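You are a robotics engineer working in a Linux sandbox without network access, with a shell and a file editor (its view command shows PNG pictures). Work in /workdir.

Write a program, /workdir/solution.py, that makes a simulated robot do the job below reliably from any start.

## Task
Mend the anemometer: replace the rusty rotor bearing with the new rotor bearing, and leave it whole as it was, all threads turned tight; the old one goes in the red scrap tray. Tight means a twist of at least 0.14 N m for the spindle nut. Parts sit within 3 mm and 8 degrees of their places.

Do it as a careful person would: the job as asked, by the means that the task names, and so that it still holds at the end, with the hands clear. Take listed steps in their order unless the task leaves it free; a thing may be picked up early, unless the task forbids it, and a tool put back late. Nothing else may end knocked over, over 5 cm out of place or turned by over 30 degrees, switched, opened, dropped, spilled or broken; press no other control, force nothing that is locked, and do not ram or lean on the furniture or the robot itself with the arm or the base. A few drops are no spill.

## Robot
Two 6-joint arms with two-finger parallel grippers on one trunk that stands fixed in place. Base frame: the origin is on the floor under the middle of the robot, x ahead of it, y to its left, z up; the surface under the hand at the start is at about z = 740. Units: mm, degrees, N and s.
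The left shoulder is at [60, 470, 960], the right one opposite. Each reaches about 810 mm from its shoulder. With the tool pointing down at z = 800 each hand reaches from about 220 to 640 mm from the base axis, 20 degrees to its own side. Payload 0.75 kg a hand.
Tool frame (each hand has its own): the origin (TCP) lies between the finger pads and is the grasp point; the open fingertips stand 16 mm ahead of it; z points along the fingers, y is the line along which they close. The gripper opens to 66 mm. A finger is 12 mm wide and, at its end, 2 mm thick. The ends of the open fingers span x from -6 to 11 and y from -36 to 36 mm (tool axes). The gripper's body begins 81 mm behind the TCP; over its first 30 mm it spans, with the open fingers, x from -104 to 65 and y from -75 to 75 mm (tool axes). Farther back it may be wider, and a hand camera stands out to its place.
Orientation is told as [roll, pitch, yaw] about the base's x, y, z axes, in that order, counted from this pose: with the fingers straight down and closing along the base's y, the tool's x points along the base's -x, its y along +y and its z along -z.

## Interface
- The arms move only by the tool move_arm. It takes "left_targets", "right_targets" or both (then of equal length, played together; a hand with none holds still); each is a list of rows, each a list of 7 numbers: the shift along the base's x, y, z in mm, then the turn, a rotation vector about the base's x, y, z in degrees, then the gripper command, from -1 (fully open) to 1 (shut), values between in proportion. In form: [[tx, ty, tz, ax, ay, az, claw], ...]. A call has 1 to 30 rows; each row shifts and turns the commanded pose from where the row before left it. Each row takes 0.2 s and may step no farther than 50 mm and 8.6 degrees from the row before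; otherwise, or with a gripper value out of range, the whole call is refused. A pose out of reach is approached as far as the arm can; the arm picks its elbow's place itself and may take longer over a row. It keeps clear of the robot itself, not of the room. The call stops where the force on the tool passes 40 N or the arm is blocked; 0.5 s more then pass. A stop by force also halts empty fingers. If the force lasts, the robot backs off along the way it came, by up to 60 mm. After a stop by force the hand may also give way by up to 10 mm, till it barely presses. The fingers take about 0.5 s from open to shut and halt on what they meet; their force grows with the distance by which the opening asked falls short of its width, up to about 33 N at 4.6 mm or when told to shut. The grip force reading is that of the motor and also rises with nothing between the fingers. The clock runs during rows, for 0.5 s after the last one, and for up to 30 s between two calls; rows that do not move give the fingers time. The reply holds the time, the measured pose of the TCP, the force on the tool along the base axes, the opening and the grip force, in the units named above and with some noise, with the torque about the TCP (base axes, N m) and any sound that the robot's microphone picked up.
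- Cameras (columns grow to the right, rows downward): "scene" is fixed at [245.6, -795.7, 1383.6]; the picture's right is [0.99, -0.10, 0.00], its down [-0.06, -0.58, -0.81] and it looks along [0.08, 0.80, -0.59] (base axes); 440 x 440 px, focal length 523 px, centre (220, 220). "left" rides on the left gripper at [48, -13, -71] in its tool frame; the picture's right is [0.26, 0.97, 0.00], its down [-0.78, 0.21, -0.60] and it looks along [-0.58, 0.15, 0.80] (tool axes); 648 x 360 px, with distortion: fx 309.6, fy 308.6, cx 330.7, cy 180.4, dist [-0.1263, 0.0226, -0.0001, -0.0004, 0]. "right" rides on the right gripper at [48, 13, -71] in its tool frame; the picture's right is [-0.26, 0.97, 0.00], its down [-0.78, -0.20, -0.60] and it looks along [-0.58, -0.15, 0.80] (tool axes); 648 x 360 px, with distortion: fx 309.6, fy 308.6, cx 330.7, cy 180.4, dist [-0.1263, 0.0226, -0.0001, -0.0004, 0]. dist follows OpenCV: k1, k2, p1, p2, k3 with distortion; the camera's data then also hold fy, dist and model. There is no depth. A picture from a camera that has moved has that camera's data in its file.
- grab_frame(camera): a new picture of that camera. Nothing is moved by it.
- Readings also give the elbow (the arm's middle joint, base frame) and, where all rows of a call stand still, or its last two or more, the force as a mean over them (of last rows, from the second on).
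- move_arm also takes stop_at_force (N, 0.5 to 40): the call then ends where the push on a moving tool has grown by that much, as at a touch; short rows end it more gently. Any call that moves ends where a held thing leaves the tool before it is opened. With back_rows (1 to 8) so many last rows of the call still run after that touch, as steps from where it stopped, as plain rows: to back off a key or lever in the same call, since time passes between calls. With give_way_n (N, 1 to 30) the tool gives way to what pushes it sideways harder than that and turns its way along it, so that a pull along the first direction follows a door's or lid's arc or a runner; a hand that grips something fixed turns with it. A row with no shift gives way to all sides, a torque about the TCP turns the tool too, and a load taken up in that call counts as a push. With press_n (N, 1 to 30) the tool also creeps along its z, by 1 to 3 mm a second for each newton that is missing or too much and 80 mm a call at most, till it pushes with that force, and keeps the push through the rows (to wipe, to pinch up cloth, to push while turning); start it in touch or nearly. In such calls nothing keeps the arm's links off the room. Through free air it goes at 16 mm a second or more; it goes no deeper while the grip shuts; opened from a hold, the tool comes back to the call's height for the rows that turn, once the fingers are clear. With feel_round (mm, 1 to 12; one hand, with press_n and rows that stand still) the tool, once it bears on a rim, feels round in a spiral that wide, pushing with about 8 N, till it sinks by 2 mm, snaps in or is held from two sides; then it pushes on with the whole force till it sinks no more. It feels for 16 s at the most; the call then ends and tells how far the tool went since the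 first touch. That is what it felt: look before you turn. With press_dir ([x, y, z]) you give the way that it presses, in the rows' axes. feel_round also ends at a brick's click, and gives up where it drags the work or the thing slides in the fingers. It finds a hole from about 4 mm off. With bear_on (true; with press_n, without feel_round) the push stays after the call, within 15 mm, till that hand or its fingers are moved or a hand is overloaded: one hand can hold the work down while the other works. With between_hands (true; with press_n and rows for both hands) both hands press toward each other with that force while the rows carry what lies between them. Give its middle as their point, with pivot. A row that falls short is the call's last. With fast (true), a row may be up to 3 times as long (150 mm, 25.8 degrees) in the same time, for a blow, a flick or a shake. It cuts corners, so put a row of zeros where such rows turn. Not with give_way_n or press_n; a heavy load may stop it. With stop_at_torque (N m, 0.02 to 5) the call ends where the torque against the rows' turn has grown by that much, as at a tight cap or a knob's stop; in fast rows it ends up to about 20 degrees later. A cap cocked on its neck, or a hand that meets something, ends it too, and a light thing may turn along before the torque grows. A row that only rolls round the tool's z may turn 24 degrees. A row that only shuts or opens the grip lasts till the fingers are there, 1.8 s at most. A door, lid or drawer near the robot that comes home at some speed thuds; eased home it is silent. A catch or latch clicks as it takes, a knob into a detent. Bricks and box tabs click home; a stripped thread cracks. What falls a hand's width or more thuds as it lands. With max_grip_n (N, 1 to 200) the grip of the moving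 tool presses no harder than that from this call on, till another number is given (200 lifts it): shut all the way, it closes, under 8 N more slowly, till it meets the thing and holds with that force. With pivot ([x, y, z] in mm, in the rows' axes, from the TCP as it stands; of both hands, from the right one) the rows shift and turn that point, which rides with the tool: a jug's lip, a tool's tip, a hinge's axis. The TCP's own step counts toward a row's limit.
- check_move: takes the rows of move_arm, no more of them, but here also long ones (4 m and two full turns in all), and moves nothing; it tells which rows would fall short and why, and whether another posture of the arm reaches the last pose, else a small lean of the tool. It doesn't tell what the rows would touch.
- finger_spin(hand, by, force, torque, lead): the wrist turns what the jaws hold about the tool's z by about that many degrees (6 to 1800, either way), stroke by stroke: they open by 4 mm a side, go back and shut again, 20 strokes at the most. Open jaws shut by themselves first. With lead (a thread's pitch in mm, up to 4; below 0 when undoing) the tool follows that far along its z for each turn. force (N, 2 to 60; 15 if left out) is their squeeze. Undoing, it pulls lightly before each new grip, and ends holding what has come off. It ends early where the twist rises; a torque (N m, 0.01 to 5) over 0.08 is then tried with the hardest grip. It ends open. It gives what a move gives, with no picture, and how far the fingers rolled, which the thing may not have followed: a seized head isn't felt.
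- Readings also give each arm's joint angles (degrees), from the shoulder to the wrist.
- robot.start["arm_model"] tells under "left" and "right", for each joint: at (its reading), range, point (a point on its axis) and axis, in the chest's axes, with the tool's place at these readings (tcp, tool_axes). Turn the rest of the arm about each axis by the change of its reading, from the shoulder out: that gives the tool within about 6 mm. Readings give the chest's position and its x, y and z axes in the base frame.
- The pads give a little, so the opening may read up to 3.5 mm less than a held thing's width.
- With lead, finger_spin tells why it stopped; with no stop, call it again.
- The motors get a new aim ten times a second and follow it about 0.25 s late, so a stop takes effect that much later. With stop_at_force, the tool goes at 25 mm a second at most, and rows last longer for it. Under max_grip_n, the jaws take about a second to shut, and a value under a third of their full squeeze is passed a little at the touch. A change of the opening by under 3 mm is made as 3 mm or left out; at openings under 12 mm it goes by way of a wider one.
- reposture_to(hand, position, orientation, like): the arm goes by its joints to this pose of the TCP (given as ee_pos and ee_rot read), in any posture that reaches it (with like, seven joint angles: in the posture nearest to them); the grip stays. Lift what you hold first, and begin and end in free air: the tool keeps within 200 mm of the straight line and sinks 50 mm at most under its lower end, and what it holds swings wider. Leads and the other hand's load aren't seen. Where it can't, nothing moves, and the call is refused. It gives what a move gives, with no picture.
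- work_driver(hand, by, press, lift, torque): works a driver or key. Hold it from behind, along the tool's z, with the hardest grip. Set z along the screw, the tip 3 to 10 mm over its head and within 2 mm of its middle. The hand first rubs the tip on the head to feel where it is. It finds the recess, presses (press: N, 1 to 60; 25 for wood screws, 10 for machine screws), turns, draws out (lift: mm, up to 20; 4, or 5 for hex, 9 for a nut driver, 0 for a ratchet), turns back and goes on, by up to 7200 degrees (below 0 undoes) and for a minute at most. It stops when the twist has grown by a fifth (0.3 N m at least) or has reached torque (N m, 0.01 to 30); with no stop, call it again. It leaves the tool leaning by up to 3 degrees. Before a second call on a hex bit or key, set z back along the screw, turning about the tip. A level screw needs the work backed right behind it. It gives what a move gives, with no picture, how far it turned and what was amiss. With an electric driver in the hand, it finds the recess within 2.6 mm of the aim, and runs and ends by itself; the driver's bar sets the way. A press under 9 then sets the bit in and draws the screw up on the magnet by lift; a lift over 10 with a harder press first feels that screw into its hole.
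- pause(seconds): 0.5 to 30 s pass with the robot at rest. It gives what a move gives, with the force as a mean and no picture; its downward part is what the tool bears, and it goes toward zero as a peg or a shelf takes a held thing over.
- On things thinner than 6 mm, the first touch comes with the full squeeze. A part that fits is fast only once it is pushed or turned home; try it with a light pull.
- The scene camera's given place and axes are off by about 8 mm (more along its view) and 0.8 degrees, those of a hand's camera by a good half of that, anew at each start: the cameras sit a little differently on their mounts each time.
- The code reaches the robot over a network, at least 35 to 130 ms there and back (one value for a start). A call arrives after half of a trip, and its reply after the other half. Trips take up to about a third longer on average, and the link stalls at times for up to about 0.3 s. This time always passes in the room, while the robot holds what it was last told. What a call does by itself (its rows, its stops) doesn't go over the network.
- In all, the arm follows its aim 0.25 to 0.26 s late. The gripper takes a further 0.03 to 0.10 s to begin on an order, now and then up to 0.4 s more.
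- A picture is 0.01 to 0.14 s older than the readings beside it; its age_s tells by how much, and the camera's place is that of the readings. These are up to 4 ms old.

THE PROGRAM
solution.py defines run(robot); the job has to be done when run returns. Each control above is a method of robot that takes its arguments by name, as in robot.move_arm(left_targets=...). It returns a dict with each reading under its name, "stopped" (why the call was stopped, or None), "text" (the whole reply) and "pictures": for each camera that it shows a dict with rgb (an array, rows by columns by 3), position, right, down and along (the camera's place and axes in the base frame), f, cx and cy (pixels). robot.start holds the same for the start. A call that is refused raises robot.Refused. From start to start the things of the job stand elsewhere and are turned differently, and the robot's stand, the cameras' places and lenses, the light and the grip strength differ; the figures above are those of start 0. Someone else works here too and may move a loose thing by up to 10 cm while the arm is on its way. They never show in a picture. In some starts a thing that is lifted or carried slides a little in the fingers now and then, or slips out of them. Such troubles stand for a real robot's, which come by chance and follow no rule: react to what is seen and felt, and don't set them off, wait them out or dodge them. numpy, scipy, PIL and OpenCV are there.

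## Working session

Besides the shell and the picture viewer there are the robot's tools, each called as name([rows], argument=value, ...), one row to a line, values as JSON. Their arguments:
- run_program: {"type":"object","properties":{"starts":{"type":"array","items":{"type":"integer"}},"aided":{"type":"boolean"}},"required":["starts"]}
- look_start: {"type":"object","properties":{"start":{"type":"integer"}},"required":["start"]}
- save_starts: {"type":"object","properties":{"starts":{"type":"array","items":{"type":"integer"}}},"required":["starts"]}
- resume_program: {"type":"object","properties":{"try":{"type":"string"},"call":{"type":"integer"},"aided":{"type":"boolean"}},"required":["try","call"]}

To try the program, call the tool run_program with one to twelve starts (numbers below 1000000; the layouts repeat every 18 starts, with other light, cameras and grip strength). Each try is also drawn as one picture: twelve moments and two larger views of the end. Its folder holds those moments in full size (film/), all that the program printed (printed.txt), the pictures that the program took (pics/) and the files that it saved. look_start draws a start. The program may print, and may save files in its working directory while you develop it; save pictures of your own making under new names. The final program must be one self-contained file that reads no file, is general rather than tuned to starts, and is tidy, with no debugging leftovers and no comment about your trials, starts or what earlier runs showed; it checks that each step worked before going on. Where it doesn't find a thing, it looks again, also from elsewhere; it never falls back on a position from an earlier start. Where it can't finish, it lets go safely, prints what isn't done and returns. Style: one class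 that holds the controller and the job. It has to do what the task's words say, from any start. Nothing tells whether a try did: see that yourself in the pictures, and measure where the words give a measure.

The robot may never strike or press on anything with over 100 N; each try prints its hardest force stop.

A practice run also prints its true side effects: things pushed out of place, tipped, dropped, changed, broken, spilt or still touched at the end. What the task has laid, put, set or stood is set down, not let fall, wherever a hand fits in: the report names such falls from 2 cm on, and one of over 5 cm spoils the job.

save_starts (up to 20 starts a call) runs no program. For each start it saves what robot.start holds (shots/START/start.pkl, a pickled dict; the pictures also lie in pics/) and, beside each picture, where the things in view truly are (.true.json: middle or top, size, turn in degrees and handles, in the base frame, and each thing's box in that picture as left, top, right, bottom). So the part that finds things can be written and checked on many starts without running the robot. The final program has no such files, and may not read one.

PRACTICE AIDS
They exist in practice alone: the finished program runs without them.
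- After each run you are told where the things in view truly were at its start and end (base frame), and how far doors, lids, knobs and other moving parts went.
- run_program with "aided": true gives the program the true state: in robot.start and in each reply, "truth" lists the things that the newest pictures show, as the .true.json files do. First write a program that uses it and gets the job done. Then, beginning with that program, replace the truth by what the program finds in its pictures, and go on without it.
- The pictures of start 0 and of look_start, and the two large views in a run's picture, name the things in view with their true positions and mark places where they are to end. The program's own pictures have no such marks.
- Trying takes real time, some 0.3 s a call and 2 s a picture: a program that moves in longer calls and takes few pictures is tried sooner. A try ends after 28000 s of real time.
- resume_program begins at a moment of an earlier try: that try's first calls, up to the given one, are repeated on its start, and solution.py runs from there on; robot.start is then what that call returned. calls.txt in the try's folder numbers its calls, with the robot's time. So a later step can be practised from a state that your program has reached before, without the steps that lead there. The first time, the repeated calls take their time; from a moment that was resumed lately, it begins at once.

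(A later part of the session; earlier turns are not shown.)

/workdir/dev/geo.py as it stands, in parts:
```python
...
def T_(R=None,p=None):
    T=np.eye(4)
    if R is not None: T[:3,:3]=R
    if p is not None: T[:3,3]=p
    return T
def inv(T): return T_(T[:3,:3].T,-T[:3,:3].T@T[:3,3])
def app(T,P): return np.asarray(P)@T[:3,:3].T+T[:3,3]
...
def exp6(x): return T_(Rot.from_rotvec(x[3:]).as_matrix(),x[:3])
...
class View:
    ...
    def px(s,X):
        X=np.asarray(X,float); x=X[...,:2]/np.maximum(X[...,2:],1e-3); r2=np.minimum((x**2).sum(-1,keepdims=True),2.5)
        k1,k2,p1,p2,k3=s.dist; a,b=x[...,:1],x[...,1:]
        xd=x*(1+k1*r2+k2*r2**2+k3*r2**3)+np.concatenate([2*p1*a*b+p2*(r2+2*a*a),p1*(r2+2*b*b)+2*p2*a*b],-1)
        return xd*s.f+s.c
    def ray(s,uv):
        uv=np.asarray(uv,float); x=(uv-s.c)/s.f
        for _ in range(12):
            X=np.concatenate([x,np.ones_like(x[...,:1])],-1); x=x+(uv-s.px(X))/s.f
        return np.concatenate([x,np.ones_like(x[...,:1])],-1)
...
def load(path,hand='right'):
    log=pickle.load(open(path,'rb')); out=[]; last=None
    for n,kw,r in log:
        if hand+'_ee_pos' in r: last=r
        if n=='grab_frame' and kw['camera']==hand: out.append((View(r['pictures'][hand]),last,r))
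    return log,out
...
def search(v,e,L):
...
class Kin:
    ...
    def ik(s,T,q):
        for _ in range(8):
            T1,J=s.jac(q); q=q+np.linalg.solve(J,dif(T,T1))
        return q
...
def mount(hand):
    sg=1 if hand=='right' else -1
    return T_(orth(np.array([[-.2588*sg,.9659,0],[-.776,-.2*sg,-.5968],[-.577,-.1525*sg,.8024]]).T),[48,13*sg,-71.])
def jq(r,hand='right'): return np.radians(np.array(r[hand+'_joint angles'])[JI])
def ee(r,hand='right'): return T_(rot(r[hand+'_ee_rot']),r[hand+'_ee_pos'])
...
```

```bash
cd /workdir/dev; cat > t6.py <<'E'
from geo import *
np.set_printoptions(precision=2,suppress=True,linewidth=170)
for run in('005_start3',):
    log=pickle.load(open(f'../runs/{run}/log.pkl','rb')); K=Kin(log[0][2],'right'); C=ee(log[0][2]); qc=jq(log[0][2]); i=0
    for n,kw,r in log[2:]:
        if n=='move_arm' and 'right_targets' in kw:
            for row in kw['right_targets']:
                C=T_(Rot.from_rotvec(row[3:6],degrees=True).as_matrix()@C[:3,:3],C[:3,3]+row[:3])
        qc=K.ik(C,jq(r))
        print(n[0],len(kw.get('right_targets',[])),r['time_s'],C[2,3].round(1),*r['right_ee_pos'],np.degrees(qc-jq(r))[[1,2,4]],r['right_force'][2])
E
python3 t6.py
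```

```text
m 8 4.0 990.0 419.6 -72.1 988.4 [ 0.7  -1.57  0.79] -3.4
m 5 5.5 960.0 420.9 -70.5 958.9 [-0.14  0.1  -0.03] 2.1
m 1 6.3 960.0 420.9 -70.6 958.7 [-0.14 -0.   -0.03] 1.4
m 1 7.1 960.0 420.8 -70.6 958.6 [-0.14 -0.   -0.03] 2.2
m 1 7.8 960.0 420.8 -70.6 958.4 [-0.14 -0.   -0.03] 1.5
m 1 8.6 960.0 420.4 -70.6 958.4 [-0.14 -0.1   0.07] 1.3
m 1 9.4 960.0 420.4 -70.6 958.3 [-0.14 -0.1   0.07] 1.3
m 1 10.2 960.0 420.3 -70.6 958.2 [-0.14 -0.1   0.07] 2.2
m 1 10.9 960.0 420.3 -70.6 958.1 [-0.14 -0.1   0.07] 2.1
m 1 11.7 960.0 420.3 -70.6 958.0 [-0.14 -0.1   0.07] 0.6
m 1 12.5 960.0 420.2 -70.6 957.9 [-0.14 -0.1   0.07] 1.4
m 1 13.2 960.0 420.3 -70.8 957.6 [-0.14 -0.2   0.07] 1.7
p 0 18.8 960.0 420.1 -70.8 957.1 [-0.14 -0.2   0.07] 1.2
p 0 24.4 960.0 420.0 -70.9 956.7 [-0.14 -0.3   0.17] 1.0
p 0 29.9 960.0 419.9 -70.9 956.5 [-0.14 -0.3   0.17] 0.9
p 0 35.5 960.0 419.9 -70.8 956.4 [-0.14 -0.3   0.17] 0.4
m 5 37.0 990.0 419.2 -71.4 988.1 [ 0.6  -1.47  0.79] -3.4
m 5 38.6 960.0 420.6 -69.9 958.6 [-0.24  0.1  -0.03] 1.7
m 5 40.2 990.0 419.5 -71.1 987.7 [ 0.4  -1.17  0.69] -3.9
m 5 41.8 960.0 419.7 -70.2 955.7 [-0.44 -0.1   0.07] 3.3
m 5 43.3 990.0 419.6 -70.7 988.5 [ 0.2  -0.67  0.39] -2.9
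m 5 44.9 960.0 420.0 -70.2 953.1 [-0.64 -0.3   0.27] 1.7
m 5 46.5 990.0 419.6 -71.8 983.1 [ 0.2  -1.67  0.99] -2.4
m 5 48.0 960.0 420.7 -70.6 954.0 [-0.54 -0.1   0.17] 1.3
m 5 49.6 990.0 420.0 -71.3 985.4 [ 0.2  -1.27  0.69] -3.3
m 5 51.2 960.0 420.1 -71.0 951.7 [-0.54 -0.6   0.37] 2.2
m 1 52.0 990.0 418.7 -72.4 976.7 [ 0.3  -3.07  1.79] -2.9
m 1 52.8 960.0 419.3 -71.8 948.1 [-0.54 -1.4   0.87] 1.7
m 1 53.6 990.0 419.0 -72.1 979.2 [ 0.3  -2.57  1.49] -2.6
m 1 54.3 960.0 420.0 -71.1 951.6 [-0.54 -0.7   0.47] 1.6
m 1 55.1 990.0 419.4 -70.3 987.0 [ 0.3  -1.17  0.79] -3.2
m 1 55.9 960.0 419.6 -69.5 956.8 [-0.54  0.3  -0.23] 1.8
m 1 56.6 990.0 418.4 -71.2 983.7 [ 0.3  -1.77  0.89] -3.0
m 1 57.4 960.0 417.6 -71.8 948.2 [-0.54 -1.4   0.57] 1.0
m 8 59.6 990.0 418.7 -70.5 985.0 [ 0.3  -1.57  0.89] -3.6
m 8 61.7 960.0 419.1 -70.1 951.8 [-0.44 -0.7   0.47] 1.0
m 8 63.9 990.0 418.9 -70.4 985.8 [ 0.3  -1.47  0.89] -3.8
m 8 66.1 960.0 419.4 -70.1 953.5 [-0.44 -0.4   0.27] 2.2
m 8 68.2 990.0 418.4 -70.9 983.0 [ 0.4  -1.97  1.09] -3.6
m 8 70.4 960.0 418.7 -70.8 950.7 [-0.44 -1.    0.67] 2.0
m 8 72.6 990.0 419.1 -70.9 985.4 [ 0.4  -1.57  0.89] -3.5
m 8 74.8 960.0 419.3 -70.0 953.2 [-0.44 -0.6   0.47] 1.0
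m 1 75.5 959.5 419.3 -70.0 953.1 [-0.34 -0.5   0.37] 2.2
m 1 76.3 959.0 419.7 -69.6 953.1 [-0.35 -0.5   0.37] 2.3
m 1 77.1 958.5 419.7 -69.7 953.0 [-0.35 -0.39  0.37] 1.9
m 1 77.8 958.0 419.4 -70.1 950.9 [-0.35 -0.69  0.57] 1.6
m 1 78.6 957.5 419.3 -70.2 950.8 [-0.35 -0.59  0.47] 2.2
m 1 79.4 957.0 419.3 -70.2 950.8 [-0.36 -0.49  0.38] 2.0
m 1 80.1 956.5 419.4 -70.1 950.8 [-0.36 -0.49  0.38] 1.0
m 1 80.9 956.0 419.4 -70.1 950.7 [-0.36 -0.39  0.28] 1.9
m 1 81.7 955.5 419.4 -70.1 950.7 [-0.36 -0.29  0.19] 0.4
m 1 82.4 955.0 419.5 -70.2 948.8 [-0.37 -0.6   0.49] 2.0
m 1 83.2 954.5 419.5 -70.2 948.7 [-0.37 -0.5   0.39] -0.9
m 1 84.0 954.0 419.6 -70.2 948.7 [-0.37 -0.4   0.3 ] 1.0
m 5 85.5 984.0 418.6 -70.9 978.4 [ 0.22 -1.41  0.81] -2.7
m 5 87.1 954.0 419.6 -70.5 947.6 [-0.37 -0.6   0.5 ] 1.9
m 14 90.5 954.0 419.2 -70.5 946.6 [-0.27 -0.9   0.6 ] -1.9
m 5 92.1 984.0 418.8 -71.2 978.9 [ 0.22 -1.51  0.81] -3.5
m 5 93.6 954.0 418.6 -71.4 945.9 [-0.27 -1.1   0.5 ] 1.5
m 14 97.0 954.0 418.6 -71.4 945.8 [-0.27 -1.2   0.6 ] -0.8
m 5 98.6 984.0 419.2 -70.4 980.4 [ 0.32 -1.31  0.81] -2.1
m 5 100.1 954.0 419.7 -70.0 950.1 [-0.27 -0.3   0.3 ] 1.4
m 14 103.5 954.0 419.2 -70.8 947.1 [-0.27 -0.9   0.6 ] 0.1
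m 5 105.1 984.0 419.0 -71.1 977.7 [ 0.32 -1.81  1.01] -2.5
m 5 106.6 954.0 419.4 -70.6 948.3 [-0.17 -0.7   0.5 ] 2.3
m 14 110.0 954.0 419.0 -71.0 947.3 [-0.17 -0.9   0.6 ] -2.4
```

```bash
cd /workdir/dev; cat > t7.py <<'E'
from geo import *
log,V=load('../runs/004_start3/log.pkl')
print([x[1]['right_gripper_width'] for x in V])
ims=[]
for i in(0,4):
    im=(255*(V[i][0].rgb[...,::-1]/255.)**.5).astype(np.uint8)[80:260,130:520]
    ims.append(cv2.resize(im,None,fx=3.6,fy=3.6,interpolation=cv2.INTER_CUBIC))
cv2.imwrite('../pics/m.png',np.vstack(ims))
E
python3 t7.py
```

```text
[66.0, 56.1, 45.9, 36.0, 25.8, 16.0, 0.0]
```

View /workdir/pics/m.png

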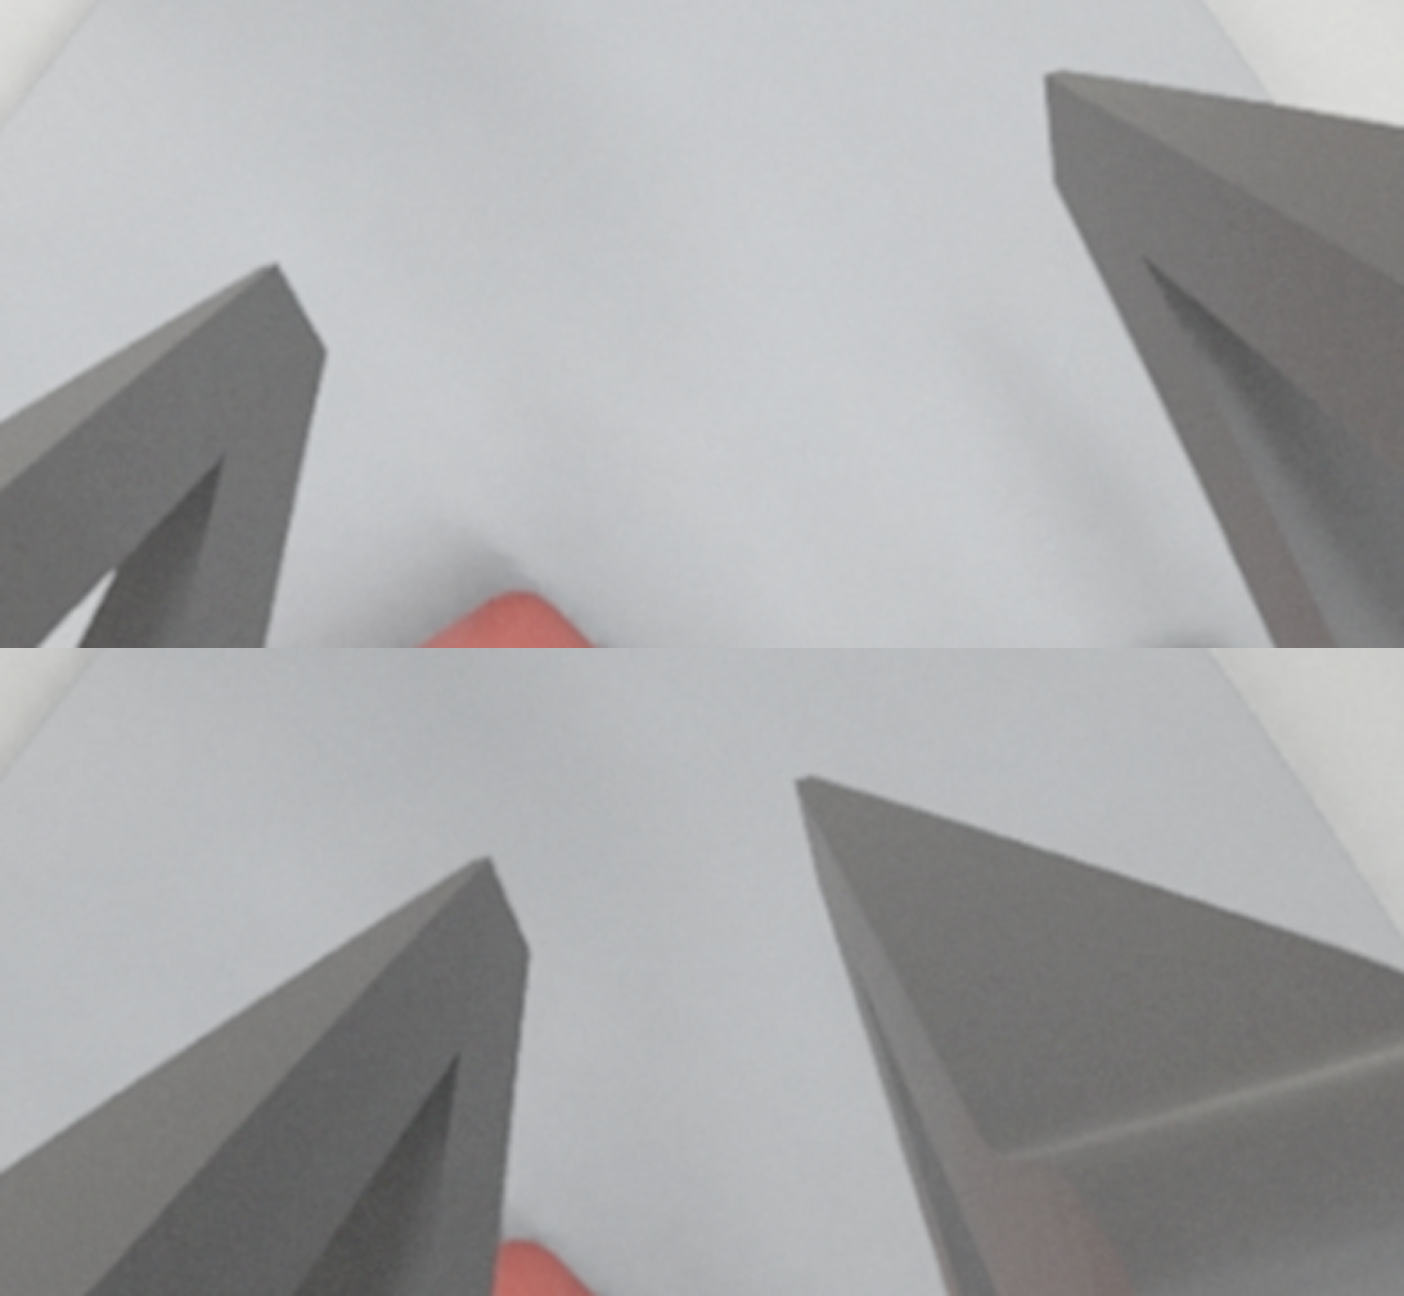

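```bash
cd /workdir/dev; cat > t8.py <<'E'
from geo import *
from scipy.optimize import least_squares
np.set_printoptions(precision=2,suppress=True,linewidth=170)
def fpts(f,w):
    xa,xb,zt,t,dx1,dy1,dx3=f; P=[];D=[];O=[]
    for sg in(1,-1):
        A=np.array([xa,sg*w/2,zt]);B=np.array([xb,sg*w/2,zt]);A2=A+[0,sg*t,0]
        c=np.array([0,sg*(w/2+1),zt-12])
        for a,b,n in((A2+np.array([dx1,sg*dy1,-1])*1.5,A2+np.array([dx1,sg*dy1,-1])*26,20),(A+(B-A)*.15,A+(B-A)*.85,10),(B+np.array([dx3,0,-1])*1.5,B+np.array([dx3,0,-1])*26,20)):
            P.append(np.linspace(a,b,n)); D.append(np.tile((b-a)/np.linalg.norm(b-a),(n,1))); O.append(np.tile(c,(n,1)))
    return np.vstack(P),np.vstack(D),np.vstack(O)
sets=[]
for run,hand,X in(('004_start0','right',[-1.2,-2.3,2.4,-.38,.15,.12]),('004_start3','right',[4.3,-3.1,4.5,-.2,.43,.31]),('004_start0','left',[0]*6),('004_start3','left',[0]*6)):
    log,V=load(f'../runs/{run}/log.pkl',hand); sets.append((hand,np.array(X,float),[(v,r[hand+'_gripper_width']) for v,r,_ in V[:5]]))
# back-project hand-picked corners
v=sets[1][2][0][0]; X=mount('right')@exp6(sets[1][1]/U)
for uv,y in(((207,153),-33),((220.5,177.5),-33),((420.5,101),33),((423,130.5),33),((203,260),-33),((483,259),33),((130,216),-33),((520,159),33)):
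    d=X[:3,:3]@v.ray(uv); print(uv,X[:3,3]+d*(y-X[1,3])/d[1])
f0=np.array([5,-5,6,1.3,.2,.25,-.2]); x=np.r_[f0,np.concatenate([s[1] for s in sets])]
def proj(x,i,v,w):
    P,D,O=fpts(x[:7],w); Ti=inv(mount(sets[i][0])@exp6(x[7+6*i:13+6*i]/U)); uv=v.px(app(Ti,P)); t=v.px(app(Ti,P+.1*D))-uv; t/=np.linalg.norm(t,axis=1)[:,None]
    n=np.stack([-t[:,1],t[:,0]],1); n*=np.sign(((uv-v.px(app(Ti,O)))*n).sum(1))[:,None]
    return uv,t,n
for L in(40,25,12,6,3,2):
    obs=[]
    for i,(h,X,VV) in enumerate(sets):
        for v,w in VV:
            uv,t,n=proj(x,i,v,w); off,ok,st=search(v,dict(uv=uv,t=t,n=n,dc=np.ones((len(uv),3))),L); ok&=st>8
            obs.append((i,v,w,uv+off[:,None]*n,n,ok))
    def res(x):
        r=[((proj(x,i,v,w)[0]-q)*n).sum(1)*ok for i,v,w,q,n,ok in obs]
        pr=np.concatenate([(x[7+6*i:13+6*i]-s[1])*([1,1,1,20,20,20] if i<2 else [.1,.1,.1,1,1,1]) for i,s in enumerate(sets)])
        return np.r_[np.concatenate(r),pr]
    s=least_squares(res,x,loss='soft_l1',f_scale=L/6); x=s.x; print(L,np.median(abs(s.fun)).round(3),x[:7])
print(x[7:].reshape(-1,6)); print(x[:7].round(3).tolist())
ims=[]
for i,j in((0,0),(1,4),(2,0),(3,3)):
    v,w=sets[i][2][j]; im=cv2.resize(v.rgb[...,::-1],None,fx=2,fy=2)
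    for u in proj(x,i,v,w)[0]: cv2.circle(im,tuple((u*2+.5).round().astype(int)),1,(0,255,0),-1)
    ims.append(im[140:620,250:1050])
cv2.imwrite('../pics/m.png',np.vstack([np.hstack(ims[:2]),np.hstack(ims[2:])]))
E
python3 t8.py
```

```text
(207, 153) [  7.65 -33.    16.68]
(220.5, 177.5) [ -2.1  -33.    16.36]
(420.5, 101) [ 9.42 33.   12.85]
(423, 130.5) [-0.32 33.   13.69]
(203, 260) [ -8.7  -33.   -12.96]
(483, 259) [ -3.03  33.   -30.99]
(130, 216) [ 16.69 -33.   -21.65]
(520, 159) [ 24.35  33.   -38.33]
40 2.245 [ 8.92 -1.76 10.98  7.9   0.45 -0.41 -0.12]
25 1.364 [ 4.71 -2.18 16.18 12.04  0.55 -0.51 -0.11]
12 0.773 [ 3.17 -2.59 16.69 12.51  0.59 -0.5  -0.1 ]
6 0.639 [ 3.58 -2.53 16.62 11.73  0.57 -0.45 -0.1 ]
3 0.463 [ 4.2  -2.31 16.58 10.43  0.53 -0.38 -0.11]
2 0.347 [ 4.56 -2.17 16.5   9.26  0.52 -0.33 -0.12]
[[-2.29 -2.22  2.25 -0.36  0.51  0.66]
 [ 2.1  -3.02  4.81 -0.2   1.45  0.95]
 [ 2.73  0.18  5.6  -3.47 -1.76 -1.89]
 [ 1.53 -2.09 -1.07  0.19 -3.08 -0.7 ]]
[4.556, -2.168, 16.502, 9.256, 0.518, -0.328, -0.115]
```

View /workdir/pics/m.png

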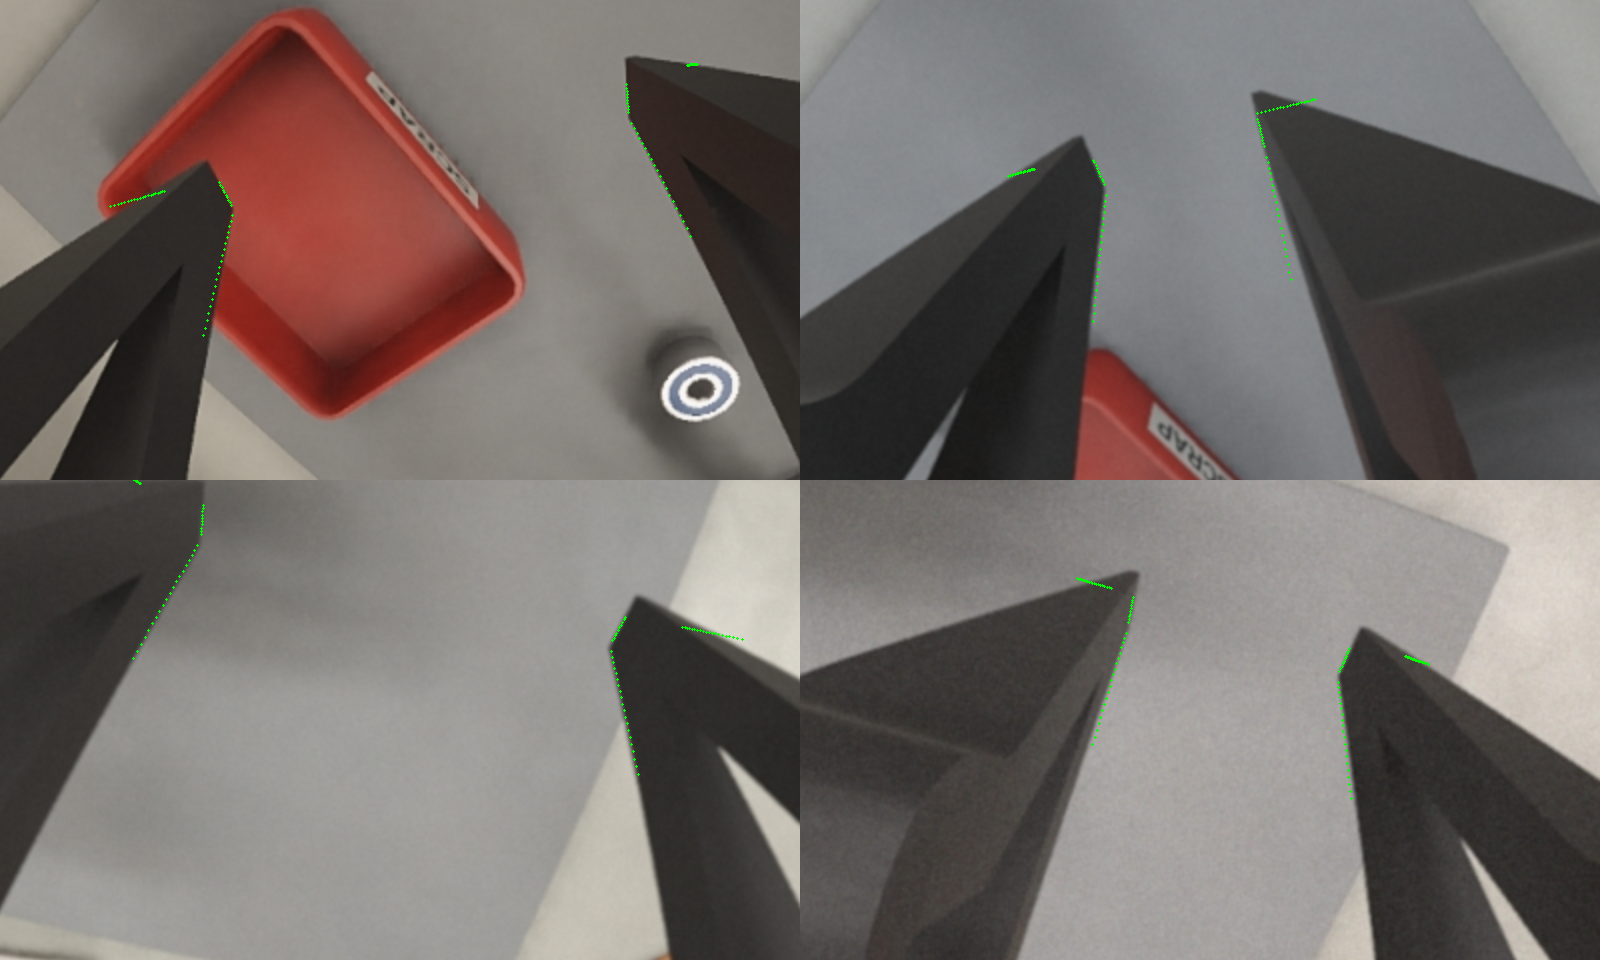

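```bash
cd /workdir/dev; python3 - <<'E'
s=open('t8.py').read()
s=s.replace("xa,xb,zt,t,dx1,dy1,dx3=f;","xa,xb,zt,t,dx1,dy1,dx3,dy3,y0,zb=f;").replace("A=np.array([xa,sg*w/2,zt]);B=np.array([xb,sg*w/2,zt])","A=np.array([xa,sg*(w/2+y0),zt]);B=np.array([xb,sg*(w/2+y0),zt+zb])").replace("[dx3,0,-1]","[dx3,sg*dy3,-1]").replace("c=np.array([0,","c=np.array([3,")
s=s.replace("f0=np.array([5,-5,6,1.3,.2,.25,-.2])","f0=np.array([8.5,-1.2,15,1.3,.2,.2,-.15,0,0,0])").replace("x[:7]","x[:10]").replace("7+6*i:13+6*i","10+6*i:16+6*i").replace("x[7:]","x[10:]")
s=s.replace("return np.r_[np.concatenate(r),pr]","return np.r_[np.concatenate(r),pr,(x[:10]-f0)*np.array([1,1,1,3,20,20,20,50,3,3])*(L-1.9)]").replace("[1,1,1,20,20,20] if i<2 else [.1,.1,.1,1,1,1]","[.3,.3,.3,5,5,5] if i<2 else [.1,.1,.1,2,2,2]").replace("(40,25,12,6,3,2)","(25,20,12,6,3,2,2)")
s=s.replace("for uv,y in((","for uv,y in () and ((")
open('t8.py','w').write(s)
E
python3 t8.py
```

```text
25 0.484 [ 8.96 -1.66 15.    1.32  0.23  0.28 -0.18  0.04  0.23 -0.01]
20 0.224 [ 8.76 -1.46 15.    1.33  0.23  0.35 -0.22  0.04  0.25  0.  ]
12 0.133 [ 8.68 -1.38 15.    1.34  0.21  0.4  -0.29  0.07  0.13 -0.  ]
6 0.106 [ 8.64 -1.35 15.02  1.57  0.2   0.43 -0.33  0.09  0.07 -0.02]
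3 0.096 [ 8.55 -1.3  15.16  1.98  0.2   0.43 -0.35  0.1   0.03 -0.04]
2 0.092 [ 8.03 -1.79 16.35  2.05  0.2   0.43 -0.35  0.1   0.02 -0.04]
2 0.093 [ 8.03 -1.79 16.36  2.05  0.2   0.43 -0.35  0.1   0.02 -0.05]
[[-1.16 -2.35  1.81 -0.38 -0.08  0.38]
 [ 3.75 -3.08  4.62 -0.14  0.59  0.3 ]
 [-0.31  5.1   6.07 -0.03 -0.03 -0.67]
 [-3.77 -3.21 -0.83 -0.22 -0.24 -0.06]]
[8.025, -1.787, 16.36, 2.047, 0.203, 0.432, -0.352, 0.097, 0.018, -0.05]
```

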